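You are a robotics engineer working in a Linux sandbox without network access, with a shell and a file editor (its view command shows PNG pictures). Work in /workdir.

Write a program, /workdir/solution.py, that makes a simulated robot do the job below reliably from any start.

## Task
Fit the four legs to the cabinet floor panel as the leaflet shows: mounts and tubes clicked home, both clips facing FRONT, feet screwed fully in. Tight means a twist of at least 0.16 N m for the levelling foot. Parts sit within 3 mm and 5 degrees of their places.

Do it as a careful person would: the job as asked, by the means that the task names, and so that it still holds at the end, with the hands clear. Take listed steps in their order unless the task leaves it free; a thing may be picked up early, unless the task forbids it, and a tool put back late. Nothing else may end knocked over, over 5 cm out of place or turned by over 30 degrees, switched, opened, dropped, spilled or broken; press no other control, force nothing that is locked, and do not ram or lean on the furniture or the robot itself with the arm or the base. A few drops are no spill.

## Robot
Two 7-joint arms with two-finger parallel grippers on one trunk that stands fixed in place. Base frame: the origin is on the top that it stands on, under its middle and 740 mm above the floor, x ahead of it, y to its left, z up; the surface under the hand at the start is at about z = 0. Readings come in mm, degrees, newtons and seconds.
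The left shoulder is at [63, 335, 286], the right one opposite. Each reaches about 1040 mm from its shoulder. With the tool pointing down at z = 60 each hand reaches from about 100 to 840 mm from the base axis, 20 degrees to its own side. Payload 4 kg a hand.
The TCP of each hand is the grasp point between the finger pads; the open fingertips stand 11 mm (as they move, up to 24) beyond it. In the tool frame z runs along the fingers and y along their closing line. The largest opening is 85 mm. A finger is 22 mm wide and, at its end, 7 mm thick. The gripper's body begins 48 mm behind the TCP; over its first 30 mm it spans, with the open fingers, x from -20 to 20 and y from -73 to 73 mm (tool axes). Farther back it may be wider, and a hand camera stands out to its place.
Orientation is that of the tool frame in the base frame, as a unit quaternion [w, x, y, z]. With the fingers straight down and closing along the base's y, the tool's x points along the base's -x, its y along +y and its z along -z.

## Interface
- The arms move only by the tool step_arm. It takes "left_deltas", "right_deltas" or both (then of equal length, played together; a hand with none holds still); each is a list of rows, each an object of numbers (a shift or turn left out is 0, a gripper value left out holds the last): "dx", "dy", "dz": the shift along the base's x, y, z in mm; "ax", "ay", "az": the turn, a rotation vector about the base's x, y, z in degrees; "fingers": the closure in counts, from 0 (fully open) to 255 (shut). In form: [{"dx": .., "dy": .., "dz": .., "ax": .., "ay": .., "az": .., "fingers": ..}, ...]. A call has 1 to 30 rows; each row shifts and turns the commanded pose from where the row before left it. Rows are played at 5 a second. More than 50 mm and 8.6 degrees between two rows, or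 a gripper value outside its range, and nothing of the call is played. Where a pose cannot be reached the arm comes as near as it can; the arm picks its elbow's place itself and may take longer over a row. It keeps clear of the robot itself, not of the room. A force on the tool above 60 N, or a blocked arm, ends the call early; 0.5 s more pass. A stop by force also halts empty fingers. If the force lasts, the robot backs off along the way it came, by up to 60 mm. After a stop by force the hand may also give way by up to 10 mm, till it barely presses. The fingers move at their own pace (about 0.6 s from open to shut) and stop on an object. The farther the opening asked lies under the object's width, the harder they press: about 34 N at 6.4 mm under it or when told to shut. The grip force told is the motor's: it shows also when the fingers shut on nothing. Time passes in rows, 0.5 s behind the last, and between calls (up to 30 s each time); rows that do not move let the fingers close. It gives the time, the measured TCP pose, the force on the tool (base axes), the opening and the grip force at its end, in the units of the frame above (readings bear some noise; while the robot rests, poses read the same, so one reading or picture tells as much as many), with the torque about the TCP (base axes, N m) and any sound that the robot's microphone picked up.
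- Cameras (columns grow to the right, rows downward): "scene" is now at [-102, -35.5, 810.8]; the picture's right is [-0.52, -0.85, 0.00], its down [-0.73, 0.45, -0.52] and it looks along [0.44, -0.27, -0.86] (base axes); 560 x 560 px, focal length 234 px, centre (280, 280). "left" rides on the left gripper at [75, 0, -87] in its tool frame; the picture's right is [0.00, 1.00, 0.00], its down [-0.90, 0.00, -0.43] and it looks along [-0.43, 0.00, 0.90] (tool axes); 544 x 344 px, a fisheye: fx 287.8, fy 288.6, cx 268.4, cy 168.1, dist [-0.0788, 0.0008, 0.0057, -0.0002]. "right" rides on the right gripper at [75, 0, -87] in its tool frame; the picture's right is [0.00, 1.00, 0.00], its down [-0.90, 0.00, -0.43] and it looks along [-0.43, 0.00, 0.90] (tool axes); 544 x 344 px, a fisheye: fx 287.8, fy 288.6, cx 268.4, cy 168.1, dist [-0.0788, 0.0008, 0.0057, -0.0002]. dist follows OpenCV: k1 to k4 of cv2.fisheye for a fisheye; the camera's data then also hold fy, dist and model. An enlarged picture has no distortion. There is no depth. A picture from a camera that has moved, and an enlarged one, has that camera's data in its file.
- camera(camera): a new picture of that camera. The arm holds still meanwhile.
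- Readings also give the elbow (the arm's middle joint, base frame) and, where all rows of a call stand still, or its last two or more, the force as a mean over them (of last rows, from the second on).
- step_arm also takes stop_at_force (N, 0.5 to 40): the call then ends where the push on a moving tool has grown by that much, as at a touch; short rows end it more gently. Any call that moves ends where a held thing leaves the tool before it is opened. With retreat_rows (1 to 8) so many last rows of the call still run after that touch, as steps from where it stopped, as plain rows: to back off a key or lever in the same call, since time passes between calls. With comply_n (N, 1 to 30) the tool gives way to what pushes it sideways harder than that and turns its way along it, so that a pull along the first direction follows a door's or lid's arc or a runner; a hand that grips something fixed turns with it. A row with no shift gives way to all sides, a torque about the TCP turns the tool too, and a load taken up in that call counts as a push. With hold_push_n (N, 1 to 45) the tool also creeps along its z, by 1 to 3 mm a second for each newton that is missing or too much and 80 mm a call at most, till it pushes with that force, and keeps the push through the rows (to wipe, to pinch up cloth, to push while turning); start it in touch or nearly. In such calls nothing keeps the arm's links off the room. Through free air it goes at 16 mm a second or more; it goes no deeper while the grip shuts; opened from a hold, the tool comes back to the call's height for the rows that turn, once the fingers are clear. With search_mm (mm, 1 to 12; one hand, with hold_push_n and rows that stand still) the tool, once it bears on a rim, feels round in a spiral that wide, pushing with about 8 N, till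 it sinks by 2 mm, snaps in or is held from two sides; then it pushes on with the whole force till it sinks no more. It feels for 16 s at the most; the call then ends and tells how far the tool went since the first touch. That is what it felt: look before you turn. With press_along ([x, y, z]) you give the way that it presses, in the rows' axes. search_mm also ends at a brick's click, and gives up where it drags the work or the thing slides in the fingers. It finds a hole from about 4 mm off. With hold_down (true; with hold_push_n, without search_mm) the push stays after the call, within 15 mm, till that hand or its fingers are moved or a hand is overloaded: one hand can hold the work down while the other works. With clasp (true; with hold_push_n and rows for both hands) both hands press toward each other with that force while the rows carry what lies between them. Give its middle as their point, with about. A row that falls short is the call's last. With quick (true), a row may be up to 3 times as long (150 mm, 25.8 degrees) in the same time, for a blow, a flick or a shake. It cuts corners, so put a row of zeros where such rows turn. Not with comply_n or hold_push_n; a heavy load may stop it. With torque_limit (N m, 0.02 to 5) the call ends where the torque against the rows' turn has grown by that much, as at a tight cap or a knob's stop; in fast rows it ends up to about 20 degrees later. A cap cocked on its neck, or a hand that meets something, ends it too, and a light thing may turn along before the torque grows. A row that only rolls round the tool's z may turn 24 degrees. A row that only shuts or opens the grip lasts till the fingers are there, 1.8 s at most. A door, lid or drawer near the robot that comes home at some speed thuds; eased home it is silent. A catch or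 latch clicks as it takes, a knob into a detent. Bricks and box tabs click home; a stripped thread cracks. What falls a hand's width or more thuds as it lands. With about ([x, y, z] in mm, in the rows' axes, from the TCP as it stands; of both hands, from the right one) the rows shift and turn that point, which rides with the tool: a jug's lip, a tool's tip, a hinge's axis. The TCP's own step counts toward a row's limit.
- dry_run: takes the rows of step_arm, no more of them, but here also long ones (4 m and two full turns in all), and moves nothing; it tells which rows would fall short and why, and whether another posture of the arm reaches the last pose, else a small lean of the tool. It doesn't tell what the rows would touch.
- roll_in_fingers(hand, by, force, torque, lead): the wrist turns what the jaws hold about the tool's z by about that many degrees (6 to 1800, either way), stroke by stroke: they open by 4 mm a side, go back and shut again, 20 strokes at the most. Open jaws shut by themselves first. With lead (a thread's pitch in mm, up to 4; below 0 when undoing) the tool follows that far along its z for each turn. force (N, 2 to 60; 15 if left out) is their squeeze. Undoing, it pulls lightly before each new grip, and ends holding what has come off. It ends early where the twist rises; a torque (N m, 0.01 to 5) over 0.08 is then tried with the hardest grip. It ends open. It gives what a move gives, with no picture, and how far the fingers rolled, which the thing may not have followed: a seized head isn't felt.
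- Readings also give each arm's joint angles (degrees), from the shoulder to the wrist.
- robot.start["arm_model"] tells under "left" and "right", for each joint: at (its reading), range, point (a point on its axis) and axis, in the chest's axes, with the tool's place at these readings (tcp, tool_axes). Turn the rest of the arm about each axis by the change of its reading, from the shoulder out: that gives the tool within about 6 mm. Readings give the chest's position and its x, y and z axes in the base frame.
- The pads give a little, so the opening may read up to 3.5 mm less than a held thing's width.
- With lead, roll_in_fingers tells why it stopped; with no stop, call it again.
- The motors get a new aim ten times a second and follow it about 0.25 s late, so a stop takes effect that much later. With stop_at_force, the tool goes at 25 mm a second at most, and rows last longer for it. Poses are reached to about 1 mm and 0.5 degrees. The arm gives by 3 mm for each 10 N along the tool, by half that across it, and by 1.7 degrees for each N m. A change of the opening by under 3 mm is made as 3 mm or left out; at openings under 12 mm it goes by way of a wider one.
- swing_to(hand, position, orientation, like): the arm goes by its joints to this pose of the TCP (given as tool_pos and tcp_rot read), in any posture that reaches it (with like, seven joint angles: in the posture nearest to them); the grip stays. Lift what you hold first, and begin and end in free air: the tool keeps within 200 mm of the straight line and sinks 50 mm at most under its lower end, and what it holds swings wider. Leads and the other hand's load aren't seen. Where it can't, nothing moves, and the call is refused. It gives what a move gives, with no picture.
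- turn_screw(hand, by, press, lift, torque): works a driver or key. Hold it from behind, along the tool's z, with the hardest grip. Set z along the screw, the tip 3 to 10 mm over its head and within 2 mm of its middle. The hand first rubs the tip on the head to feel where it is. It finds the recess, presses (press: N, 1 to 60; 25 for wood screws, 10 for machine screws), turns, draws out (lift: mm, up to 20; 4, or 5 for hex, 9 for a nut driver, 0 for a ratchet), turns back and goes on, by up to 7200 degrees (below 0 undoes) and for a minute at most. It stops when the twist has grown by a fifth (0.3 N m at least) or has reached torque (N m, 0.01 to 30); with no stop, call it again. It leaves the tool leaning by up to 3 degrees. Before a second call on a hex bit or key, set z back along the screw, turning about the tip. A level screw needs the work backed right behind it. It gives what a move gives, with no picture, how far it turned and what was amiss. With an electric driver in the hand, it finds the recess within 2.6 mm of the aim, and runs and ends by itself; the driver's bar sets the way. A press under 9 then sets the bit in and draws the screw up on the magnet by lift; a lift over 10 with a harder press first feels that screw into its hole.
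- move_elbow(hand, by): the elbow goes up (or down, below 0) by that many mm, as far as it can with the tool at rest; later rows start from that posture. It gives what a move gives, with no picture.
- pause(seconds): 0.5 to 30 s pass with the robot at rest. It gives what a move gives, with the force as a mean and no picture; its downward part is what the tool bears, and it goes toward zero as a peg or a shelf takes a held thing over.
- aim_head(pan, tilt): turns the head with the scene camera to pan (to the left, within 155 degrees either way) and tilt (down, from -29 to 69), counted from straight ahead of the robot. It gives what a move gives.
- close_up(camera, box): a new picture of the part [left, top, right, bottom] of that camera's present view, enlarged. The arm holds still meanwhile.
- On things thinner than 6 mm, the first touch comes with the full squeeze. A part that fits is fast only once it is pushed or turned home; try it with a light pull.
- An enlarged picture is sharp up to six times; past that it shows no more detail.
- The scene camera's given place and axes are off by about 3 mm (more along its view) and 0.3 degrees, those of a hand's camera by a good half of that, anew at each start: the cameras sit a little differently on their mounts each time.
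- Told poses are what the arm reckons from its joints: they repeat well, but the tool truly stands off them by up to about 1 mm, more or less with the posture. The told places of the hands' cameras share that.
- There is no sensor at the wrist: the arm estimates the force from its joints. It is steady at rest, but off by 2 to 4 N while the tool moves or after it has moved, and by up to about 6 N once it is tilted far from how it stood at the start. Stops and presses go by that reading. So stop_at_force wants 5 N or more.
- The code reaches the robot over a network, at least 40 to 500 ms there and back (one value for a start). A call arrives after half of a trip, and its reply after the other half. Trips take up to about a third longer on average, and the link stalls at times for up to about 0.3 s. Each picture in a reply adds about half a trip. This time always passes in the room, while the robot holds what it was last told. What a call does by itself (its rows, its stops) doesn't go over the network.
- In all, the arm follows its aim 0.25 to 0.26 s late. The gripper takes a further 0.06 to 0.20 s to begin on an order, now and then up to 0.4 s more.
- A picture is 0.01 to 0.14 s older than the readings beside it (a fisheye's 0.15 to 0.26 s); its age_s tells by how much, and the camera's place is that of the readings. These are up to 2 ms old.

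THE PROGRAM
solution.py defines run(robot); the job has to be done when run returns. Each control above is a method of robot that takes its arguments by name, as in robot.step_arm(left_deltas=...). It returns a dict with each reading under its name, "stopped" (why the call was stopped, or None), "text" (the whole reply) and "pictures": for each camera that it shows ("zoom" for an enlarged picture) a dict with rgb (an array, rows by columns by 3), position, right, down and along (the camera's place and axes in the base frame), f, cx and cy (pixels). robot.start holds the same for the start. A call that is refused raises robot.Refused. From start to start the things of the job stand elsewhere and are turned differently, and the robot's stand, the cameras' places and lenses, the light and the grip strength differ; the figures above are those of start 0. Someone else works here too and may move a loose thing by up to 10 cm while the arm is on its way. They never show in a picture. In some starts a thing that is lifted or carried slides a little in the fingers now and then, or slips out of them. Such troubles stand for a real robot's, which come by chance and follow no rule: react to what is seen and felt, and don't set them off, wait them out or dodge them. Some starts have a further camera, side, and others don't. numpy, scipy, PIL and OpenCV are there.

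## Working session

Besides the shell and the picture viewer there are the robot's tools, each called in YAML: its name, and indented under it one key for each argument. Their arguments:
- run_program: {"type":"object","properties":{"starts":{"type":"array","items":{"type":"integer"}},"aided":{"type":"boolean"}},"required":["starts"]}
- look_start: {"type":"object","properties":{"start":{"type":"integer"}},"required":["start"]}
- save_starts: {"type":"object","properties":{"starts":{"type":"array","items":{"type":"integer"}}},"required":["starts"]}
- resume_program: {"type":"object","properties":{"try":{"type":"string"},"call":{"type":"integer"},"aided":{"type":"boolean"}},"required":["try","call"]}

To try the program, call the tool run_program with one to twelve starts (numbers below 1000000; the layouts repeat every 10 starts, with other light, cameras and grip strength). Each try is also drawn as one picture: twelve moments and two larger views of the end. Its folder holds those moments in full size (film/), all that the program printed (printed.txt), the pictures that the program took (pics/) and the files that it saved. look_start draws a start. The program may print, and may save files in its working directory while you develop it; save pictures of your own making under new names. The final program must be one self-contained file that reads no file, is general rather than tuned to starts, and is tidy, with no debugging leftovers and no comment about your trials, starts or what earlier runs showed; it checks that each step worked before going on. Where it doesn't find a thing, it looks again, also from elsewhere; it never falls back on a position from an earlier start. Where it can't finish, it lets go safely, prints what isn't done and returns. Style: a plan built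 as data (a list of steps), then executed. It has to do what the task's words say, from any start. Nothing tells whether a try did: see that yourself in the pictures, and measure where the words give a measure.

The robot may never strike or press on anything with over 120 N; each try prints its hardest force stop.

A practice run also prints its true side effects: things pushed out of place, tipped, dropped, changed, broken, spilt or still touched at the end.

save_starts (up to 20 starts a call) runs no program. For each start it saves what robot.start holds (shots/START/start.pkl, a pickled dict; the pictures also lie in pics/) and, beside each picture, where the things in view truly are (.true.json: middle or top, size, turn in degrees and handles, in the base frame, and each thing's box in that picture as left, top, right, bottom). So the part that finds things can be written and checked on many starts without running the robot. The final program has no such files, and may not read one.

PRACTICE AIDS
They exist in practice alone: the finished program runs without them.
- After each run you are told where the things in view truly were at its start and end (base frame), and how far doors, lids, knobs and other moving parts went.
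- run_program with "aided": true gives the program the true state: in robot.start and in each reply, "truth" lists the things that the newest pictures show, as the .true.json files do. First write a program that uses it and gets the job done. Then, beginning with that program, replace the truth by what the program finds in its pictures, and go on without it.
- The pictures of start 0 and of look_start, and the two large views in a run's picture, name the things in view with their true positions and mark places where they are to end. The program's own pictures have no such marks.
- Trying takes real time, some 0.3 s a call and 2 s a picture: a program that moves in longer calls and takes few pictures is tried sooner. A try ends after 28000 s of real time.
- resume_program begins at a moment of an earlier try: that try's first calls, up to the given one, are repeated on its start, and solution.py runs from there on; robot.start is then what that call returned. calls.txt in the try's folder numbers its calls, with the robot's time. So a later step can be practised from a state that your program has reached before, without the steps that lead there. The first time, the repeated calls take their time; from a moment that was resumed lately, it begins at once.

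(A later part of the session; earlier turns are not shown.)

```bash
cd /workdir/dev; cat src/d_arm.py src/e_world.py
```

```text
# ---------------------------------------------------------------- moving

DOWN = [0, 0, -1]


class Trouble(Exception):
    """A step did not work out; it may be tried anew."""


def block(pose, half_x, half_y, top, rounding=0.0, bottom=0.0):
    """An upright obstacle: a box, or with rounding alone a cylinder."""
    return [pose[0, 3], pose[1, 3], np.radians(yaw_of(pose)), half_x, half_y, rounding, top, bottom]


def hand_balls(width):
    """Balls (x, y, z, radius) in the tool's frame that fill the hand."""
    balls = [(75, 0, -94, 23), (0, 0, -110, 42), (0, 0, -155, 44), (0, 0, -205, 48), (0, 0, -255, 48),
             (0, 0, -305, 50)]
    for side in (-1, 1):
        y = width / 2
        balls += [(x, side * (y + 3.5), tip_reach(width) - 4, 4) for x in (-7, 7)]
        balls += [(0, side * (y + 6), -2, 10), (0, side * (y + 14), -24, 15), (0, side * (y / 2 + 34), -56, 18),
                  (0, side * 22, -72, 22), (52, side * 22, -172, 27)]
    return np.array(balls, float)


def clearance(poses, balls, obstacles):
    """Least gap between the balls and the obstacles or the table, for each tool pose."""
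    centres = apply(poses, balls[:, :3])[..., None, :]
    x, y, yaw, half_x, half_y, rounding, top, bottom = np.array(obstacles).T
    dx, dy = centres[..., 0] - x, centres[..., 1] - y
    along = np.maximum(abs(dx * np.cos(yaw) + dy * np.sin(yaw)) - half_x, 0)
    across = np.maximum(abs(dy * np.cos(yaw) - dx * np.sin(yaw)) - half_y, 0)
    gaps = np.hypot(np.maximum(np.hypot(along, across) - rounding, 0), centres[..., 2] - np.clip(centres[..., 2], bottom, top))
    return np.min(np.minimum(gaps.min(-1), centres[..., 0, 2]) - balls[:, 3], -1)


def passing(poses, balls, things):
    """Least gap between the balls and some shapes while the tool sinks to each pose."""
    centres = apply(poses, balls[:, :3])[..., None, :] + np.outer(np.arange(0, 61, 10), UP)
    gaps = [shape.gap(apply(inverse(pose), centres.reshape(-1, 3))).reshape(centres.shape[:-1]) for shape, pose in things]
    return np.min(np.array(gaps) - balls[:, 3:], (0, -1, -2))


def straight(start, end, pieces=8):
    step = difference(start, end)
    poses = [nudge(np.r_[0, 0, 0, share * step[3:]]) @ start for share in np.linspace(0, 1, pieces + 1)]
    poses = np.array(poses)
    poses[:, :3, 3] = np.linspace(start[:3, 3], end[:3, 3], pieces + 1)
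    return poses


class Link:
    """The robot, its newest readings, and how many more latches it has heard snap shut than pop open."""

    def __init__(self, robot):
        self.robot, self.readings, self.latches = robot, dict(robot.start), 0

    def call(self, control, **arguments):
        try:
            reply = getattr(self.robot, control)(**arguments)
        except self.robot.Refused as refusal:
            raise Trouble(f"{control} was refused: {refusal}")
        self.readings.update(reply)
        for line in reply["text"].splitlines():
            if line.startswith("heard"):
                self.latches += line.count("snap") - line.count("pop")
        return reply

    def close_up(self, camera, lens, pose, points, least):
        """An enlarged picture that holds the points, as far as the camera sees them."""
        size = np.array(lens["rgb"].shape[1::-1])
        pixels = np.clip(project(lens, pose, points), 0, size)
        side = int(np.clip(np.ptp(pixels, axis=0).max() * 1.1, least, size.min()))
        left, top = np.clip((pixels.min(0) + pixels.max(0) - side) / 2, 0, size - side).astype(int).tolist()
        return self.call("close_up", camera=camera, box=[left, top, left + side, top + side])["pictures"]["zoom"]


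class Arm:
    def __init__(self, link, name):
        self.link, self.name = link, name
        model = link.readings["arm_model"][name]
        joints = np.array(model["point"] + [model["tcp"]])
        self.shoulder = np.r_[joints[0, :2], joints[1, 2]] + link.readings["chest position"]
        self.upper, self.fore, self.hand = np.linalg.norm(np.diff(joints[1::2], axis=0), axis=1)
        self.neighbour = block(frame(self.shoulder * [1, -1, 1]), 0, 0, 800, 85)  # the other, parked arm
        self.lens = link.readings["pictures"][name]
        self.mounting = inverse(self.pose) @ camera_pose(self.lens)
        self.calibrated, self.parked = False, False
        self.load = None  # shape and pose, in the tool's frame, of what the fingers hold

    def reading(self, what):
        return self.link.readings[f"{self.name}_{what}"]

    @property
    def pose(self):
        w, x, y, z = self.reading("tcp_rot")
        pose = frame(self.reading("tool_pos"))
        pose[:3, :3] = Rotation.from_quat([x, y, z, w]).as_matrix()
        return pose

    @property
    def width(self):
        return float(np.clip(self.reading("width"), 0, 85))

    def polar(self, poses):
        """The wrist's bearing and distance from the shoulder, the TCP's height and the hand's turns."""
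        wrist = poses[..., :3, 3] - self.hand * poses[..., :3, 2] - self.shoulder
        bearing = np.degrees(np.arctan2(wrist[..., 1], wrist[..., 0]))
        yaw, tilt, roll = np.moveaxis(angles(poses @ FINGERS_DOWN), -1, 0)
        return np.stack([bearing, np.hypot(wrist[..., 0], wrist[..., 1]), poses[..., 2, 3],
                         wrap(yaw - bearing), tilt, roll], -1)

    def from_polar(self, values):
        bearing, radius, height, twist, tilt, roll = np.moveaxis(np.asarray(values, float), -1, 0)
        poses = tool((0, 0, 0), bearing + twist, tilt, roll)
        out = np.stack([np.cos(np.radians(bearing)), np.sin(np.radians(bearing))], -1)
        poses[..., :2, 3] = self.shoulder[:2] + radius[..., None] * out + self.hand * poses[..., :2, 2]
        poses[..., 2, 3] = height
        return poses

    def strain(self, poses):
        """How near the arm is to its limits at each pose: 0 at ease, 1 at the bound."""
        wrist = poses[..., :3, 3] - self.hand * poses[..., :3, 2] - self.shoulder
        upper = unit(self.elbow(wrist))
        forearm = unit(wrist - self.upper * upper)
        span = np.linalg.norm(wrist, axis=-1)
        bend = np.degrees(np.arccos(np.clip((span ** 2 - self.upper ** 2 - self.fore ** 2)
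                                            / (2 * self.upper * self.fore), -1, 1)))
        hinge, level = np.cross(forearm, poses[..., :3, 2]), unit(np.cross(UP, wrist))
        forward = np.sum(hinge * level, -1)
        hinge = unit(hinge * np.sign(forward)[..., None] + 0.3 * level)
        flex, turn = between(forearm, poses[..., :3, 2]), between(hinge, -poses[..., :3, 1])
        bearing, radius, _, twist, _, roll = np.moveaxis(self.polar(poses), -1, 0)
        return np.max([np.clip(0.5 - 1.5 * forward, 0, 0.9), (bend - 125) / 17, (50 - bend) / 30, (flex - 90) / 20,
                       (turn - 100) / 55, (abs(twist) - 90) / 55, (abs(bearing) - 120) / 35, (220 - radius) / 60,
                       (lean_of(poses @ FINGERS_DOWN) - 45) / 30, (abs(roll) - 8) / 17], 0)

    def elbow(self, wrist):
        """The elbow's highest place, from the shoulder, for a wrist given from the shoulder."""
        span, way = np.linalg.norm(wrist, axis=-1, keepdims=True), unit(wrist)
        along = (span ** 2 + self.upper ** 2 - self.fore ** 2) / (2 * span)
        return along * way + np.sqrt(np.maximum(self.upper ** 2 - along ** 2, 0)) * unit(UP - way * way[..., 2:])

    def balls(self, width=None):
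        balls = hand_balls(self.width if width is None else width)
        if self.load:
            corners = apply(self.load[1], self.load[0].corners[::3])
            balls = np.vstack([balls, np.c_[corners, np.zeros(len(corners))]])
        return balls

    def play(self, steps, fingers=None, **options):
        """Plays rows of shifts and turns; returns why they were stopped, if they were."""
        rows = [dict(zip(("dx", "dy", "dz", "ax", "ay", "az"), map(float, step))) for step in steps]
        if fingers is not None:
            rows[0]["fingers"] = int(np.clip((85 - fingers) * 2.97, 0, 255)) if fingers else 255
        self.parked = False
        for first in range(0, len(rows), 30):
            reply = self.link.call("step_arm", **{f"{self.name}_deltas": rows[first:first + 30]}, **options)
            if reply["stopped"] or "out of reach" in reply["text"]:
                return reply["stopped"] or "out of reach"
        return None

    def follow(self, path, mm=40.0, degrees=8.0, rest=1, **options):
        """Runs along a path of poses with an easy start and end."""
        steps = difference(path[:-1], path[1:])
        times = np.maximum(np.linalg.norm(steps[:, :3], axis=1) / mm, np.linalg.norm(steps[:, 3:], axis=1) / degrees)
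        times = np.r_[0, np.cumsum(times + 1e-9)]
        pace = np.ones(int(np.ceil(times[-1] + (mm > 10))))
        pace[[0, -1]] = 0.5 if mm > 10 else 1.0
        marks = np.cumsum(pace) / pace.sum() * times[-1]
        poses = [path[0]]
        for mark in np.interp(marks, times, np.arange(len(path))):
            index = min(int(mark), len(steps) - 1)
            pose = nudge(np.r_[0, 0, 0, (mark - index) * steps[index, 3:]]) @ path[index]
            pose[:3, 3] = path[index, :3, 3] + (mark - index) * steps[index, :3]
            poses.append(pose)
        poses = np.array(poses)
        return self.play(np.vstack([difference(poses[:-1], poses[1:]), np.zeros((rest, 6))]), **options)

    def move(self, goal, **options):
        return self.follow(straight(self.pose, goal, 1), **options)

    def off(self, goal):
        """How far the tool is from a pose, in mm or degrees; its height counts half."""
        step = difference(self.pose, goal)
        return max(np.linalg.norm(step[:3] * [1, 1, 0.5]), np.linalg.norm(step[3:]))

    def settle(self, goal, within=0.6):
        """Corrects the pose by a part of what is missing, as the joints stick and then jump."""
        for _ in range(3):
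            if self.off(goal) > within:
                step = 0.7 * difference(self.pose, goal)
                count = int(max(np.linalg.norm(step[:3]) / 10, np.linalg.norm(step[3:]) / 4)) + 1
                self.play([step / count] * count)

    def grip(self, opening):
        """Opens the fingers to a width, or shuts them (0)."""
        self.play([np.zeros(6)], fingers=opening)

    def push(self, force, rows=5, **options):
        """Bears down with a force for a while."""
        self.play(np.zeros((rows, 6)), hold_push_n=force, press_along=DOWN, **options)

    def press(self, force, latches):
        """Pushes down, harder and harder, till so many latches are shut."""
        for share in (0.4, 0.7, 0.85, 1.0):
            if self.link.latches < latches:
                self.push(share * force)
        self.push(8, 3)

    def twist(self):
        """The torque on the tool about the vertical, as a mean."""
        return self.link.call("pause", seconds=1.0)[f"{self.name}_torque"][2]

    def route(self, goal, obstacles, width=None):
        """A path that rises as far as needed, swings about the shoulder and sinks to the goal."""
        start, balls = self.pose, self.balls(width)
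        ends = self.polar(np.array([start, goal]))
        share = np.linspace(0, 1, 25)
        allowed = max(1.05, self.strain(np.array([start, goal])).max() + 0.05)
        floors = np.arange(ends[:, 2].min(), 420, 15)
        for floor, bulge in sorted(((f, b) for f in floors for b in (0, 50, -70, -140, -210)),
                                   key=lambda way: way[0] + abs(way[1]) / 2):
            values = ends[0] + np.outer(share, ends[1] - ends[0])
            values[:, 1] += bulge * np.sin(np.pi * share)
            values[:, 2] = np.maximum(values[:, 2], floor)
            swing = self.from_polar(values)
            if self.strain(swing).max() <= allowed and clearance(swing, balls, obstacles).min() >= 12 and (
                    clearance(swing, balls, [self.neighbour]).min() >= 0):
                return np.concatenate([[start], swing, [goal]])
        raise Trouble(f"no free way for the {self.name} hand")

    def lift_elbow(self):
        wrist = self.pose[:3, 3] - self.hand * self.pose[:3, 2] - self.shoulder
        sag = self.shoulder[2] + self.elbow(wrist)[2] - self.reading("elbow")[2]
        if sag > 15 and self.wound > 30:
            self.link.call("move_elbow", hand=self.name, by=float(sag))

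    @property
    def wound(self):
        """How far the upper arm has turned away from its plain posture."""
        joints = self.reading("joint angles")
        return max(abs(joints[2]), -3 * joints[1])

    def unwind(self):
        """Turns the shoulder and the upper arm back to their plain posture; the tool stays."""
        bearing = self.polar(self.pose)[0] * self.link.readings["arm_model"][self.name]["axis"][0][2]
        joints = self.reading("joint angles")
        self.link.call("swing_to", hand=self.name, position=list(self.reading("tool_pos")),
                       orientation=list(self.reading("tcp_rot")),
                       like=[float(bearing), 5.0, 0.0, joints[3], 0.0, abs(joints[5]), 0.0])

    def blockers(self, pose, load=True):
        found = [(finger_shape(self.width), pose)]
        return found + ([(self.load[0], pose @ self.load[1])] if self.load and load else [])

    def look(self, points=None, load=True):
        """A view from the hand's camera: the whole, or a close-up of the points."""
        if points is None:
            picture = self.link.call("camera", camera=self.name)["pictures"][self.name]
            return View(picture, self.pose @ self.mounting, [(finger_shape(self.width, 3.5), self.pose)])
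        picture = self.link.close_up(self.name, self.lens, self.pose @ self.mounting, points, 90)
        return View(picture, self.pose @ self.mounting, self.blockers(self.pose, load))



# ---------------------------------------------------------------- what is where

LYING = 28.0  # about the height of a lying part's middle
LEVEL = [3, 3, 0.01, 0.01, 0.01, 8]  # spread of a fit that may only shift and turn on the table


class Part:
    """`strayed`: it fell, was moved or was set aside, and may be in the way."""

    def __init__(self, kind, pose, strayed=False):
        self.kind, self.pose, self.strayed, self.tries = kind, pose, strayed, 0

    @property
    def middle(self):
        return apply(self.pose, self.kind.shape.middle)

    def obstacle(self, margin=0.0):
        corners = apply(self.pose, self.kind.shape.corners)
        if lean_of(self.pose) < 10:
            half_x, half_y, rounding, bottom = self.kind.footprint
            return block(self.pose, half_x, half_y, corners[:, 2].max(), rounding + margin, self.pose[2, 3] + bottom)
        radius = np.linalg.norm((corners - self.middle)[:, :2], axis=1).max()
        return block(frame(self.middle), 0, 0, corners[:, 2].max(), radius + margin)


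class Site:
    """The place of one leg, the parts that sit there and how far its foot has been turned."""

    def __init__(self, pose, front):
        self.pose, self.kinds, self.turned, self.tight = pose, [], 0.0, False
        self.needs = (MOUNT, TUBE, CLIP, FOOT) if front else (MOUNT, TUBE, FOOT)

    def home(self, kind):
        sunk = np.clip(self.turned / THREAD_TURN, 0, 1) * THREAD_LENGTH if kind is FOOT else 0.0
        return self.pose @ frame((kind.seat - sunk) * UP, kind.yaw)

    def parts(self):
        return [Part(kind, self.home(kind)) for kind in self.kinds]

    def target(self):
        """The shape that the next part goes into or over, and its pose."""
        for kind in (TUBE, MOUNT):
            if kind in self.kinds:
                return kind.standing, self.home(kind)
        return HOLE_PAIR, self.pose


class World:
    """The panel, the leaflet and the parts, as far as they have been seen."""

    def __init__(self, shoulders):
        self.panel, self.leaflet, self.sites, self.loose, self.holders = None, None, {}, [], []
        self.clutter, self.outskirts = np.zeros((0, 3)), []
        self.robot = [block(frame(shoulder), 0, 0, 340, 50) for shoulder in shoulders]
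        self.robot += [block(frame(), 0, 0, 900, 40), block(frame(), 80, 50, 45)]

    def set_panel(self, pose):
        self.panel = pose
        self.sites = {name: Site(pose @ frame((x, y, 0)), x < 0) for name, (x, y) in SITES.items()}

    def parts(self, but=None):
        """All known parts but one loose part or those of one site."""
        seated = [part for site in self.sites.values() if site is not but for part in site.parts()]
        return seated + [part for part in self.loose if part is not but]

    def lying(self, kind):
        return [part for part in self.loose if part.kind is kind]

    @property
    def latches(self):
        """How many of the seated parts should be latched."""
        return sum(kind.push > 0 for site in self.sites.values() for kind in site.kinds)

    def missing(self, kind):
        return kind.count - sum(part.kind is kind for part in self.parts())

    def things(self, place, within):
        """The shapes and poses of the leaflet and of the parts near a place."""
        found = [(part.kind.shape, part.pose) for part in self.parts() if apart(part.pose, frame(place)) < within]
        return found + ([] if self.leaflet is None else [(LEAFLET, self.leaflet)])

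    def fixtures(self):
        """The robot, the holders and the panel with its fences; and room for a leaflet that wasn't found."""
        middle = self.panel @ frame((-5, 0, 0))
        found = [block(middle, 135, 150, PANEL_TOP), block(middle, 154, 118, 12), block(middle, 98, 168, 12)]
        if self.leaflet is None:
            found.append(block(self.panel @ frame((285, 0, 0)), 105, 260, 270))
        return found + self.robot + self.holders

    def obstacles(self, but=None):
        steps = [block(self.leaflet @ frame((96 + k * 14, 0, 0)), 100 - k * 14, 214, 53 * (k + 1) + 3)
                 for k in range(0 if self.leaflet is None else 5)]
        return self.fixtures() + steps + [part.obstacle() for part in self.parts(but)]

    def hazards(self):
        """What a travelling hand passes over: obstacles, parts that may have been moved, and clutter."""
        if self.panel is None:
            return self.robot + [block(frame(), 2000, 2000, 270)]
        unseen = 105 if self.missing(TUBE) > 0 else 45
        return self.obstacles() + [part.obstacle(100) for part in self.loose] + [block(frame(), 2000, 2000, unseen)]

    def explained(self, find, eye):
        """Whether a find stands where a known part does, or is only a known part's picture."""
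        crown = find.middle + 0.9 * (find.kind.top - find.kind.shape.middle[2]) * find.pose[2, 2] * UP
        for part in self.parts():
            back = inverse(part.pose)
            if np.linalg.norm((find.middle - part.middle)[:2]) < 32 or (
                    find.kind is not CLIP and part.kind.shape.hides(apply(back, eye), apply(back, [crown]), True)[0]):
                return True
        return False

    def take_in(self, view):
        """Adds the parts that a view shows as they are laid out."""
        if self.leaflet is not None:
            view.blockers.append((LEAFLET, self.leaflet))
        for kind in KINDS:
            for pose in scan(view, kind) if self.missing(kind) > 0 else ():
                if not self.explained(Part(kind, pose), view.eye):
                    pose, score, _ = fit([view], kind.far_shape, pose, LEVEL)
                    if score > kind.floors[1]:
                        self.loose.append(Part(kind, pose))

    def note_surroundings(self, views):
        """Notes what else lies on the bench, and takes all that is well off the job's things to be tall."""
        for view in views:
            view.blockers += self.things(view.eye, 2000)
            ground = Ground(view, MOUNT, np.r_[self.panel[:2, 3], LYING], 700)
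            self.clutter = np.vstack([self.clutter, ground.points[::2, ::2][ground.signs[::2, ::2] > 0]])
        places = np.array([part.middle for part in self.loose] + [self.panel[:3, 3]])
        (_, right, _), (far, left, _) = places.min(0) - 1200, places.max(0) + 1200
        self.outskirts = [block(frame((x, y, 0)), 1000, 1000, top)
                          for x, y, top in ((0, left, 270), (0, right, 270), (far, 0, 400))]

    def cluttered(self, place):
        """Whether something else has lain at a place from the first."""
        return np.sum(np.linalg.norm(self.clutter - place, axis=1) < 20) > 8

    def infer_holders(self):
        """Mounts sit in a board; tubes stand in a row along a block, their spigots square to it."""
        self.holders = [block(part.pose, 57, 36, 19) for part in self.lying(MOUNT)]
        tubes = self.lying(TUBE)
        gaps = np.array([(a.pose[:2, 3] - b.pose[:2, 3]) @ [1, 1j] for a in tubes for b in tubes if a is not b])
        gaps = gaps[abs(wrap(abs(gaps), 80)) < 8]
        for part in tubes if len(gaps) else ():
            part.pose = frame(part.pose[:3, 3], np.angle(np.sum(gaps ** 2), deg=True) / 2)
            away = np.sign(part.pose[:3, 1] @ (part.pose - self.panel)[:3, 3])
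            self.holders.append(block(part.pose @ frame((0, 39 * away, 0)), 40, 64, 30))
```

```bash
cd /workdir/dev; sed -n 1,300p src/f_job.py
```

```text
# ---------------------------------------------------------------- the job

TILTS = np.array([0, 7, -7, 14, -14, 22, -22, 30, -30, 38, -38, 45, -45, 52, -52])
SPOTS = [(0, 0), (-80, 0), (0, 95), (0, -95)]  # free places on the panel
ABOVE = 60.0  # the hand looks at a part from this far over its grasp
BARRED = 100.0  # the cost of a pose that must not be used
STROKE = 50.0  # a foot is turned by so much at a time
TIGHT = 0.35  # N m; well over what the foot needs and well under what unlatches its mount


def crowding(gap):
    return 4 * np.exp(-np.maximum(gap, -5) / 6) + BARRED * (gap < 0)


def cost(arm, poses, opening, obstacles, least=0.0):
    """How awkward each tool pose is for an arm."""
    lifted = poses.copy()
    lifted[..., 2, 3] = np.maximum(poses[..., 2, 3], 205)
    strain = np.maximum(arm.strain(poses), 0.9 * arm.strain(lifted))
    gap = np.full(strain.shape, -5.0)
    gap[strain <= 1] = clearance(poses[strain <= 1], hand_balls(opening), obstacles + [arm.neighbour]) - least
    return 6 * strain ** 2 + crowding(gap)


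@lru_cache(None)
def brushing(kind, up):
    """Bars the grasps in which the fingers would meet the part on their way down; `up` is in its frame."""
    pose = frame(pitch=-np.degrees(np.arcsin(up[0] / np.linalg.norm(up))), roll=np.degrees(np.arctan2(*up[1:])))
    grasps = kind.grip.choices(TILTS)[2]
    return BARRED * (passing(pose @ grasps, hand_balls(kind.grip.opening), [(kind.shape, pose)]) < -0.7)


class Job:
    def __init__(self, robot):
        self.link = Link(robot)
        self.arms = [Arm(self.link, name) for name in ("right", "left")]
        self.world = World([arm.shoulder for arm in self.arms])
        self.arm, self.held, self.hold = self.arms[0], None, None  # the working arm, its part and its grip

    # ------------------------------------------------------------ travelling

    def travel(self, goal, opening=None):
        """Takes the working hand over everything to a pose; more gently with a part in it."""
        arm = self.arm
        if opening is not None and abs(arm.width - opening) > 3:
            arm.grip(opening)
        stop = arm.follow(arm.route(goal, self.world.hazards()), mm=22 if self.held else 40)
        self.check_hold()
        if stop:
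            raise Trouble(f"the {arm.name} arm was stopped on its way: {stop}")
        arm.lift_elbow()
        arm.settle(goal, 1.5)
        if arm.off(goal) > 4:
            raise Trouble(f"the {arm.name} hand fell short of its goal")

    def park(self):
        arm = self.arm
        if not arm.parked:
            self.travel(arm.from_polar([45 if arm.name == "left" else -90, 300, 330, 0, 0, 0]))
            if arm.wound > 25:
                arm.unwind()
            arm.parked = True

    def use(self, arm):
        """Makes an arm the working one, with the other out of its way."""
        if arm is not self.arm:
            self.park()
            self.arm = arm
        if arm.wound > 70:
            self.park()

    def clear_away(self):
        for arm in self.arms[::-1] if self.arm is self.arms[1] else self.arms:
            self.use(arm)
        self.park()

    def fit_arms(self):
        return [arm for arm in self.arms if arm.calibrated]

    def cheapest(self, failure, price):
        """Takes the arm with the least of the costs that `price` gives for it; gives it and that cost's index."""
        arms = self.fit_arms()
        costs = np.array([price(arm) + 2 * (arm is not self.arm) for arm in arms])
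        if costs.min() >= BARRED:
            raise Trouble(failure)
        which, index = divmod(costs.argmin(), costs.shape[1])
        self.use(arms[which])
        return self.arm, index

    # ------------------------------------------------------------ finding

    def head_views(self):
        """The head's whole view and three close-ups of the bench, with the hands out of the way."""
        self.clear_away()
        head = View(self.link.call("camera", camera="scene")["pictures"]["scene"])
        gaze = head.eye - head.pose[:3, 2] * head.eye[2] / head.pose[2, 2]
        patch = gaze + [(x, y, 20) for x in (-300, 300) for y in (-220, 220)]
        return head, [View(self.link.close_up("scene", head.picture, head.pose, patch + (0, across, 0), 90))
                      for across in (0, 380, -380)]

    def hand_views(self):
        """Views of the bench from each hand, from high up, one after the other."""
        for arm, bearings in zip(self.arms, ((-105, -55, 0, 55), (0, -55))):
            for bearing, tilt in product(bearings, (0, -25)):
                self.use(arm)
                self.travel(arm.from_polar([bearing, 350, 310, 0, tilt, 0]), 85)
                yield arm.look()

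    def survey(self):
        """Finds the panel, the leaflet and the loose parts."""
        world, waiting, (overview, close_ups) = self.world, [], self.head_views()
        for view in chain(close_ups, self.hand_views()):
            waiting.append(view)
            if world.panel is None:
                panel = find_panel(view)
                if panel is None:
                    continue
                world.set_panel(panel)
                leaflet, score = find_leaflet(overview, panel)
                world.leaflet = leaflet if score > 0.4 else None
            while waiting:
                world.take_in(waiting.pop())
            if all(world.missing(kind) <= 0 for kind in KINDS):
                break
        if world.panel is None:
            raise Trouble("the panel was not found")
        world.infer_holders()
        world.note_surroundings(close_ups)

    def lookouts(self, place, distance, points=None):
        """Two views of a place from different sides, with the hand that gets there best."""
        options, hazards = [], self.world.hazards() + self.world.outskirts
        yaws, tilts, backs = (values.ravel() for values in np.meshgrid(np.arange(0, 360, 15), (-15, 0, 15, 30), (0, 110)))
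        for arm in self.fit_arms():
            poses = tool((0, 0, 0), yaws, tilts)
            camera = poses @ arm.mounting
            poses[:, :3, 3] = place - camera[:, :3, 3] - (distance + backs[:, None]) * camera[:, :3, 2]
            costs = cost(arm, poses, 85, hazards, 15) + lean_of(camera @ FINGERS_DOWN) / 15 + backs / 20
            pairs = costs[:, None] + costs + np.maximum(35 - between(camera[:, None, :3, 2], camera[:, :3, 2]), 0)
            best = list(divmod(pairs.argmin(), len(poses)))
            options.append((pairs.min() + 6 * (arm is not self.arm), arm, poses[best]))
        awkward, arm, poses = min(options, key=FIRST)
        for pose in poses if awkward < BARRED else ():
            with suppress(Trouble):
                self.use(arm)
                self.travel(pose, 85)
                yield arm.look(points)

    def inspect(self, kind, place, floor=0.0):
        """Looks closely from two sides for a part that lies in any way; tells whether it is there."""
        views = list(self.lookouts(place, 270, place + grid(75, 75)))
        for view in views:
            view.blockers += self.world.things(place, 200)
        pose, score = locate(views, kind, place, floor) if views else (None, 0.0)
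        if score > 0.45:
            self.world.loose.append(Part(kind, pose, strayed=True))
        return score > 0.45

    def glances(self, near):
        """Views in which a lost part may show, each with how far round `near` it is to be searched."""
        yield from ((view, 320) for view in self.lookouts(near, 370))
        yield from ((view, 900) for view in self.head_views()[1])
        for shift in ((0, 0, 0), (-120, -300, 0), (-120, 300, 0), (150, -300, 0), (150, 300, 0)):
            yield from ((view, 900) for view in self.lookouts(self.world.panel[:3, 3] + shift, 370))

    def look_round(self, kind, near):
        """Looks for a part anew, round a place first and then all over the bench; clutter comes last."""
        near, tried, doubtful = np.r_[near[:2], LYING], [], []

        def found_at(places):
            for place in sorted(places, key=lambda place: np.linalg.norm(place - near)):
                if len(tried) < 14 and all(np.linalg.norm(place - other) > 25 for other in tried):
                    tried.append(place)
                    if self.inspect(kind, place):
                        return True
            return False

        for view, reach in self.glances(near):
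            view.blockers += self.world.things(near, 2000)
            places = Ground(view, kind, near, reach).blobs()
            doubtful += places
            if found_at([place for place in places if not self.world.cluttered(place)]):
                return
        found_at(doubtful)

    def sight(self, shape, guess, spread, slack, least, pivot=0.0, blockers=()):
        """The pose of a thing that stands within `slack` of a guess, from a close-up; else None."""
        points = apply(guess, shape.table[::4, :3])
        view = self.arm.look(np.vstack([points + (x, y, 0) for x in (-slack, slack) for y in (-slack, slack)]))
        view.blockers += blockers
        turns = np.array((0, -8, 8, -16, 16) if spread[5] > 5 else (0,))
        poses = frame(guess[:3, 3], turns) @ shifted(guess, -guess[:3, 3])
        starts = search(view, shape, poses, grid(slack, 2.0), 2)
        pose, score, count = refit([view], shape, starts + [guess], spread, frame(apply(starts[0], pivot * UP)))
        return pose if score > least and count > shape.least / 2 else None

    def calibrate(self, name):
        """Finds how a hand's camera sits, by looking at holes or at a mount from several sides."""
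        arm, world, options = next(arm for arm in self.arms if arm.name == name), self.world, []
        targets = [(HOLE_PAIR, site.pose, 0) for site in world.sites.values()]
        for shape, pose, top in targets + [(MOUNT.shape, part.pose, MOUNT.top) for part in world.lying(MOUNT)]:
            yaws = arm.polar(tool(pose[:3, 3], 0))[0] + np.arange(-115, 116, 10)
            poses = tool(apply(pose, np.outer(top + np.array([120, 70]), UP))[:, None], yaws)
            free = np.flatnonzero(cost(arm, poses, 85, world.obstacles(), 10).max(0) < BARRED)
            if len(free) > 8:
                chosen = poses[[0, 1, 0, 1], free[np.linspace(len(free) - 1, 0, 4).astype(int)]]
                options.append((arm.strain(chosen).max() - len(free) / 6 + (top > 0), chosen, shape, pose))
        for _, poses, shape, pose in sorted(options, key=FIRST):
            views, points = [], apply(pose, shape.table[::4, :3])
            self.use(arm)
            for goal in poses:
                self.travel(goal, 85)
                views.append(arm.look(np.vstack([points + (x, y, 0) for x in (-10, 10) for y in (-10, 10)])))
            correction = calibrate(views, shape, search(views[0], shape, [pose], grid(12, 2.0))[0])
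            if correction is not None:
                arm.mounting, arm.calibrated = arm.mounting @ correction, True
                return
        if arm is self.arms[0]:
            raise Trouble(f"the {name} camera could not be calibrated")

    # ------------------------------------------------------------ choosing grasps

    def place_costs(self, arm, kind, site, grasps):
        """For each of the part's like turns and each grasp: the tool's last pose and its cost."""
        poses = (site.home(kind) @ frame(yaw=np.array(kind.turns)))[:, None] @ grasps
        return poses, cost(arm, poses, kind.grip.opening, self.world.obstacles(site))

    def best_grasps(self, kind, poses, site, but=None):
        """For a part at each pose: the cost, the arm and the grasp that bring it to a site best."""
        jaws, tilts, grasps = kind.grip.choices(TILTS)
        opening, obstacles, options = kind.grip.opening, self.world.obstacles(but), []
        extras = [brushing(kind, tuple(np.round(pose[2, :3], 1))) for pose in poses]
        for arm in self.fit_arms():
            placing = self.place_costs(arm, kind, site, grasps)[1].min(0) + abs(tilts) / 8 + kind.blindness(jaws, tilts)
            rows = [placing + extra + cost(arm, pose @ grasps, opening, obstacles)
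                    for pose, extra in zip(poses, extras)]
            options.append([(row.min() + 2 * (arm is not self.arm), arm, grasps[row.argmin()]) for row in rows])
        return [min(ways, key=FIRST) for ways in zip(*options)]

    def choose(self, parts, site):
        """The part for a site, such that the other parts suit the other sites too; its best grasp."""
        kind = parts[0].kind
        sites = [site] + [other for other in self.world.sites.values()
                          if other is not site and kind in other.needs and kind not in other.kinds]
        options = [[self.best_grasps(kind, [part.pose], place, part)[0] for part in parts] for place in sites]
        costs = np.minimum([[option[0] for option in row] for row in options], BARRED)
        costs[0] += [(2 + 60 * part.strayed) * part.tries - 150 * part.strayed - 1000 for part in parts]
        index = linear_sum_assignment(costs)[1][0]
        return parts[index], options[0][index]

    def resting_places(self, kind, site, but=None):
        """Free poses on the panel for a part, and how hard it is to get it from each to a site."""
        spots = self.world.panel @ frame(np.c_[SPOTS, np.zeros(len(SPOTS))])
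        poses = (spots[:, None] @ np.vstack(kind.tumbles(30))).reshape(-1, 4, 4)
        corners = np.c_[kind.shape.corners[::2], np.zeros(len(kind.shape.corners[::2]))]
        others = [part.obstacle() for part in self.world.parts(but)] + self.world.robot
        poses = poses[clearance(poses, corners, others) > 6]
        costs = np.array([option[0] for option in self.best_grasps(kind, poses, site, but)])
        toppling = 3.0 * (apply(poses, kind.shape.middle)[:, 2] > PANEL_TOP + 33)
        return poses, np.minimum(costs + toppling, 50 + lean_of(poses) / 6)

    # ------------------------------------------------------------ picking and setting down

    def pick(self, kind, site):
        """Takes a part in the grip that fits it; a part that lies ill for that is turned over."""
        if not self.world.lying(kind):
            self.look_round(kind, site.pose[:3, 3])
        if not self.world.lying(kind):
            raise Trouble(f"no {kind.name} was found")
        part, (awkward, arm, grasp) = self.choose(self.world.lying(kind), site)
        part.tries += 1
        if awkward >= BARRED:
            self.turn_over(part, site)
            raise Trouble(f"the {kind.name} had to be laid down another way")
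        self.take(part, arm, kind.grip, grasp)
        self.sight_load(first=True)

    def turn_over(self, part, site):
        """Takes a part in any way that it can be taken and lays it down so that it suits better."""
        places, prospects = self.resting_places(part.kind, site, part)
        obstacles, things, options = self.world.obstacles(part), self.world.things(part.middle, 250), []
        for arm, grip in product(self.fit_arms(), part.kind.grips + [grip.narrow() for grip in part.kind.grips]):
            grasps = grip.choices(np.arange(-180, 180, 7.5))[2]
            taking = cost(arm, part.pose @ grasps, grip.opening, self.world.fixtures(), -1) + 6 * (grip not in part.kind.grips)
            for grasp, awkward in zip(grasps[taking < BARRED], taking[taking < BARRED]):
                awkward += crowding(passing(part.pose @ grasp, hand_balls(grip.opening), things) + 1)
                if awkward < BARRED:
                    total = awkward + prospects + cost(arm, places @ grasp, grip.opening, obstacles, -2)
                    options.append((total.min(), arm, grip, grasp, places[total.argmin()]))
        awkward, arm, grip, grasp, place = min(options, key=FIRST, default=(BARRED,) * 5)
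        if awkward >= BARRED:
            raise Trouble(f"the {part.kind.name} cannot be reached")
        self.take(part, arm, grip, grasp)
        self.lay_down(place)

    def take(self, part, arm, grip, grasp):
        """Looks at a part once more, grips it and lifts it."""
        kind, upright = part.kind, lean_of(part.pose) < 10
        self.use(arm)
```

```bash
cd /workdir/dev; sed -n 300,600p src/f_job.py
```

```text
        self.use(arm)
        self.travel(raised(part.pose @ grasp, ABOVE), grip.opening)
        spread = [2, 2, 5 if kind is FOOT and upright else 1, 0.01, 0.01, 0.01 if upright and len(kind.turns) > 2 else 6]
        pose = self.sight(kind.standing if upright else kind.shape, part.pose, spread, 14, 0.45 if upright else 0.35)
        if pose is None:
            self.world.loose.remove(part)
            self.look_round(kind, part.middle)
            raise Trouble(f"the {kind.name} was not where it had been seen")
        part.pose = pose
        goal = pose @ grasp
        arm.move(raised(goal, ABOVE - 10), rest=0)
        stop = arm.move(goal, mm=5, stop_at_force=12)
        if not stop:
            arm.settle(goal, 0.8)
            arm.grip(0)
        self.world.loose.remove(part)
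        self.held, self.hold, arm.load = part, grip, (kind.shape, inverse(arm.pose) @ pose)
        if stop or abs(arm.width - grip.width + 0.7) > 3:
            self.let_go(ABOVE)
            self.find_again(kind, part.middle, part.tries)
            raise Trouble(f"the fingers missed the {kind.name}")
        arm.move(raised(arm.pose, 40), mm=8)
        self.check_hold()

    def find_again(self, kind, place, tries=0):
        if self.inspect(kind, place):
            self.world.loose[-1].tries = tries
        else:
            self.look_round(kind, place)

    def lay_down(self, pose):
        """Sets the held part down at a pose and sees how it has come to lie."""
        arm, kind = self.arm, self.held.kind
        goal = pose @ inverse(arm.load[1])
        self.travel(raised(goal, 40))
        arm.move(raised(goal, 8), mm=8, stop_at_force=8)
        arm.move(raised(goal, -4), mm=1.5, stop_at_force=6)
        self.let_go(ABOVE)
        self.find_again(kind, Part(kind, pose).middle)

    def set_aside(self, site):
        """Lays the held part on the panel, so that it can be gripped anew."""
        places, prospects = self.resting_places(self.held.kind, site)
        costs = cost(self.arm, places @ inverse(self.arm.load[1]), self.hold.opening, self.world.obstacles(), -2)
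        self.lay_down(places[np.argmin(prospects + costs)])

    def let_go(self, height):
        """Opens the fingers and rises."""
        arm = self.arm
        self.held, arm.load = None, None
        arm.grip(self.hold.opening)
        arm.move(raised(arm.pose, height), mm=20)

    def check_hold(self):
        """Notices a part that has left the fingers, and looks for it."""
        arm = self.arm
        if self.held:
            if arm.width < self.hold.width - 8 or arm.reading("finger_force") < 5:
                kind, self.held, arm.load = self.held.kind, None, None
                place = arm.pose[:3, 3]
                arm.move(raised(arm.pose, 30), mm=15)
                homes = [Part(kind, site.home(kind)) for site in self.world.sites.values() if kind not in site.kinds]
                if not any(self.inspect(kind, home.middle, home.pose[2, 3] - 12) for home in homes
                           if kind in (CLIP, FOOT) and apart(home.pose, frame(place)) < 25):
                    self.look_round(kind, place)
                raise Trouble(f"the {kind.name} slipped out of the fingers")

    def sight_load(self, first=False):
        """Measures how the part sits in the fingers."""
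        arm, kind = self.arm, self.held.kind
        guess = arm.pose @ arm.load[1]
        points = apply(guess, kind.shape.table[::4, :3])
        axes = arm.pose.copy()
        axes[:3, 3] = apply(guess, kind.grip.centre)
        spread, score = [2, 0.7, 2, 0.5, 3, 0.01 if kind is FOOT else 5], 0.0
        for slides in ((0,), range(0, 36, 5)):
            if score < 0.55:
                view = arm.look(np.vstack([points + 6 * UP, points - (12 + slides[-1]) * UP]), load=False)
                turns = np.arange(-45, 45, 7.5) if kind is TUBE and (first or len(slides) > 1) else (0,)
                guesses = [raised(guess, -slide) @ frame(yaw=turn) for slide in slides for turn in turns]
                pose, score, _ = refit([view], kind.shape, guesses, spread, axes)
        if score < 0.4:
            raise Trouble(f"the {kind.name} in the fingers could not be made out")
        arm.load = (kind.shape, inverse(arm.pose) @ pose)

    # ------------------------------------------------------------ fitting

    def placement(self, site):
        """The turn of the held part on its site that suits the arm best, or None."""
        arm, kind = self.arm, self.held.kind
        poses, costs = self.place_costs(arm, kind, site, inverse(arm.load[1])[None])
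        costs = costs[:, 0] + abs(arm.polar(poses[:, 0])[:, 3] - arm.polar(arm.pose)[3]) / 120
        return kind.turns[np.argmin(costs)] if costs.min() < BARRED else None

    def goal(self, site, turn):
        return site.home(self.held.kind) @ frame(yaw=turn) @ inverse(self.arm.load[1])

    def viewpoint(self, site, goal):
        """A pose near the site from which the camera sees its mouth past the held part."""
        arm, kind = self.arm, self.held.kind
        shape, pose = site.target()
        ahead = frame(yaw=yaw_of(goal @ FINGERS_DOWN))
        options = []
        for shift in [(x, y, z) for x in (0, -35, -55, -75, -95) for y in (0, -45, 45) for z in (25, 55)]:
            candidate = shifted(goal, apply(ahead, shift) + kind.entry * UP)
            view = View(arm.lens, candidate @ arm.mounting, arm.blockers(candidate))
            rows = view.edges(shape, pose)[0]
            seen = rows[rows[:, 2] > shape.table[:, 2].max() - 1, 11].sum()
            hindrance = cost(arm, candidate, kind.grip.width, self.world.obstacles(), 12)
            options.append((seen, hindrance + np.linalg.norm(shift) / 60, candidate))
        most = max(option[0] for option in options) + 1e-9
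        return min(options, key=lambda option: option[1] - 15 * option[0] / most)[2]

    def sight_site(self, site):
        """Measures where the mouth of a site is."""
        shape, pose = site.target()
        spread = [2, 2, 0.7, 0.01, 0.01, 0.01 if TUBE in site.kinds else 2]
        found = self.sight(shape, pose, spread, 10, 0.4)
        if found is None:
            raise Trouble("the place for the part could not be made out")
        moved = found @ inverse(pose) @ site.pose
        site.pose = frame(np.r_[moved[:2, 3], PANEL_TOP], yaw_of(moved))

    def sink(self, height):
        """Lowers the held part to a height of the TCP, feeling round if it catches; tells if it got there."""
        arm, entered = self.arm, height + self.held.kind.entry - 4
        arm.move(raised(arm.pose, -12), mm=1.2, stop_at_force=8)
        self.check_hold()
        if arm.pose[2, 3] > entered:
            arm.push(12, search_mm=2.5)
        if height + 4.5 < arm.pose[2, 3] < entered:
            arm.move(raised(arm.pose, height - 3 - arm.pose[2, 3]), mm=2.5, stop_at_force=15)
        self.check_hold()
        return arm.pose[2, 3] < height + 4.5

    def insert(self, site):
        """Brings the held part into its place and clicks it home."""
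        arm, kind = self.arm, self.held.kind
        turn = self.placement(site)
        if turn is None or self.hold is not kind.grip or self.held.tries > 4:
            self.set_aside(site)
            raise Trouble(f"the {kind.name} has to be gripped anew")
        self.held.tries += 1
        self.travel(self.viewpoint(site, self.goal(site, turn)))
        self.sight_load()
        self.sight_site(site)
        goal = self.goal(site, turn)
        hover = raised(goal, kind.entry + 4)
        arm.follow(np.array([arm.pose, raised(hover, 14), hover]), mm=12)
        arm.settle(hover)
        self.check_hold()
        seated = self.sink(goal[2, 3])
        if seated and kind.push:
            arm.press(kind.push, self.world.latches + 1)
            seated = self.link.latches > self.world.latches
        if not seated:
            arm.move(raised(arm.pose, hover[2, 3] + 16 - arm.pose[2, 3]), mm=6)
            self.check_hold()
            raise Trouble(f"the {kind.name} did not go home")
        self.let_go(kind.entry + ABOVE - 10 if kind is CLIP else ABOVE)
        site.kinds.append(kind)

    def relatch(self, site):
        """Clicks a leg home again if it has been heard to unlatch."""
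        if self.link.latches >= self.world.latches:
            return
        kind, grip = (TUBE, SIDE_GRIP) if TUBE in site.kinds else (MOUNT, MOUNT.grip)
        jaws, tilts, grasps = grip.choices(np.arange(-70, 71, 5))
        ways = (site.home(kind) @ grasps)[:, None] @ frame(np.outer([-110, -70, -35, 0], UP))
        obstacles = self.world.obstacles(None if kind is TUBE else site)
        arm, index = self.cheapest("the unlatched leg cannot be reached", lambda arm: (
            cost(arm, ways, grip.opening, obstacles, 2).max(1) + abs(tilts) / 10))
        self.travel(ways[index, 0], grip.opening)
        if not arm.move(ways[index, -1], mm=6, stop_at_force=8):
            arm.settle(ways[index, -1])
            arm.grip(0)
            if abs(arm.width - grip.width) < 3:
                arm.press(kind.push, self.world.latches)
                self.link.latches = self.world.latches  # what gives no click under the whole force is home
            arm.grip(grip.opening)
        arm.move(ways[index, 0], mm=12)
        if self.link.latches < self.world.latches:
            raise Trouble("the leg is not latched")

    def fit_part(self, kind, name):
        site = self.world.sites[name]
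        if kind not in site.kinds:
            if self.held is None:
                self.pick(kind, site)
            self.use(self.arm)
            self.insert(site)
        self.relatch(site)

    # ------------------------------------------------------------ screwing

    def stroke_path(self, site, first, last, tilt):
        """The tool's poses on a site's foot from one yaw to another."""
        return site.home(FOOT) @ FOOT.grip.grasp(np.linspace(first, last, 2 + int(abs(last - first) / 4)), tilt)

    def turn_foot(self, site, jaw, span, tilt, pace, limit=None):
        """Turns the gripped foot on, bearing down; gives the yaw reached and whether the twist stopped it."""
        arm, options = self.arm, {"torque_limit": limit} if limit else {}
        stop = arm.follow(self.stroke_path(site, jaw, jaw - span, tilt), mm=10, degrees=pace,
                          hold_push_n=8, press_along=DOWN, **options)
        turned = float(wrap(jaw + yaw_of(site.pose) - yaw_of(arm.pose)))
        site.turned += turned
        return jaw - turned, bool(stop) and "torque" in stop

    def stroke(self, site, first, tilt, careful):
        """One stroke, there and back; tells whether it met the thread's end and whether the foot is tight."""
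        arm, twist = self.arm, 0.0
        arm.settle(self.stroke_path(site, first, first, tilt)[0])
        slack = arm.twist() if careful else 0.0
        arm.grip(0 if careful else FOOT.grip.width - 4)
        span, pace, limit = (23, 0.8, TIGHT) if careful else (STROKE, 8, TIGHT + 0.05)
        jaw, met = self.turn_foot(site, first, span, tilt, pace, limit)
        for _ in range(12 if met and careful else 0):
            twist = arm.twist()
            if twist - slack > TIGHT + 0.1:
                break
            jaw = self.turn_foot(site, jaw, 0.5, tilt, pace)[0]
        arm.grip(FOOT.grip.width + 9)
        if met and careful and twist - arm.twist() > TIGHT:
            return True, True
        arm.follow(np.concatenate([[arm.pose], self.stroke_path(site, jaw, first, tilt)[1:]]))
        return met, False

    def screw(self, name):
        """Turns a foot in till it is tight. Short strokes with the jaws along the mount's plate keep that latched."""
        site = self.world.sites[name]
        self.relatch(site)
        if site.tight:
            return
        jaws, tilts, _ = FOOT.grip.choices(TILTS)
        poses = site.pose @ frame((FOOT.seat - THREAD_LENGTH) * UP) @ FOOT.grip.grasp(
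            jaws[:, None] + STROKE * np.array([-0.6, 0, 0.6]), tilts[:, None])
        arm, index = self.cheapest("the foot cannot be reached", lambda arm: (
            cost(arm, poses, FOOT.grip.opening, self.world.obstacles(site), 8).max(1)
            + abs(tilts) / 3 + 6 * abs(np.sin(np.radians(jaws)))))
        first, tilt, self.hold = jaws[index] + STROKE / 2, tilts[index], FOOT.grip
        self.travel(raised(site.home(FOOT) @ FOOT.grip.grasp(jaws[index], tilt), 40), FOOT.grip.opening)
        pose = self.sight(FOOT.shape, site.home(FOOT), [2, 2, 5, 1, 1, 0.01], 6, 0.45, FOOT.top)
        if pose is None:
            raise Trouble("the foot could not be made out")
        site.pose = shifted(site.pose, (apply(pose, FOOT.top * UP) - site.pose[:3, 3]) * [1, 1, 0])
        if site.turned:
            site.turned = (PANEL_TOP + FOOT.seat - pose[2, 3]) / THREAD_PITCH * 360
        arm.move(site.home(FOOT) @ FOOT.grip.grasp(first, tilt), mm=10)
        met = False
        while not site.tight and site.turned < THREAD_TURN + 540 and self.link.latches >= self.world.latches:
            met, site.tight = self.stroke(site, first, tilt, met or site.turned > THREAD_TURN - 110)
            site.tight &= site.turned > THREAD_TURN - 270
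        self.let_go(40)
        self.relatch(site)
        if not site.tight:
            raise Trouble("the foot is not tight yet")


PLAN = ([("find the panel and the parts", Job.survey, ())]
        + [(f"calibrate the {name} hand's camera", Job.calibrate, (name,)) for name in ("left", "right")]
        + [(f"click the {name} {kind.name} home", Job.fit_part, (kind, name)) for kind in (MOUNT, TUBE) for name in SITES]
        + [(f"slide the {name} clip on", Job.fit_part, (CLIP, name)) for name in SITES if name.startswith("front")]
        + [step for name in SITES for step in ((f"set the {name} foot in", Job.fit_part, (FOOT, name)),
                                               (f"screw the {name} foot tight", Job.screw, (name,)))]
        + [("take the hands away", Job.clear_away, ())])


def run(robot):
    job = Job(robot)
    for number, (title, action, arguments) in enumerate(PLAN):
        for _ in range(10):
            try:
                action(job, *arguments)
                break
            except Trouble as trouble:
                print(f"{title}: {trouble}")
        else:
            print("Not done: " + "; ".join(step[0] for step in PLAN[number:]))
            return
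    print("All four legs are fitted.")
```

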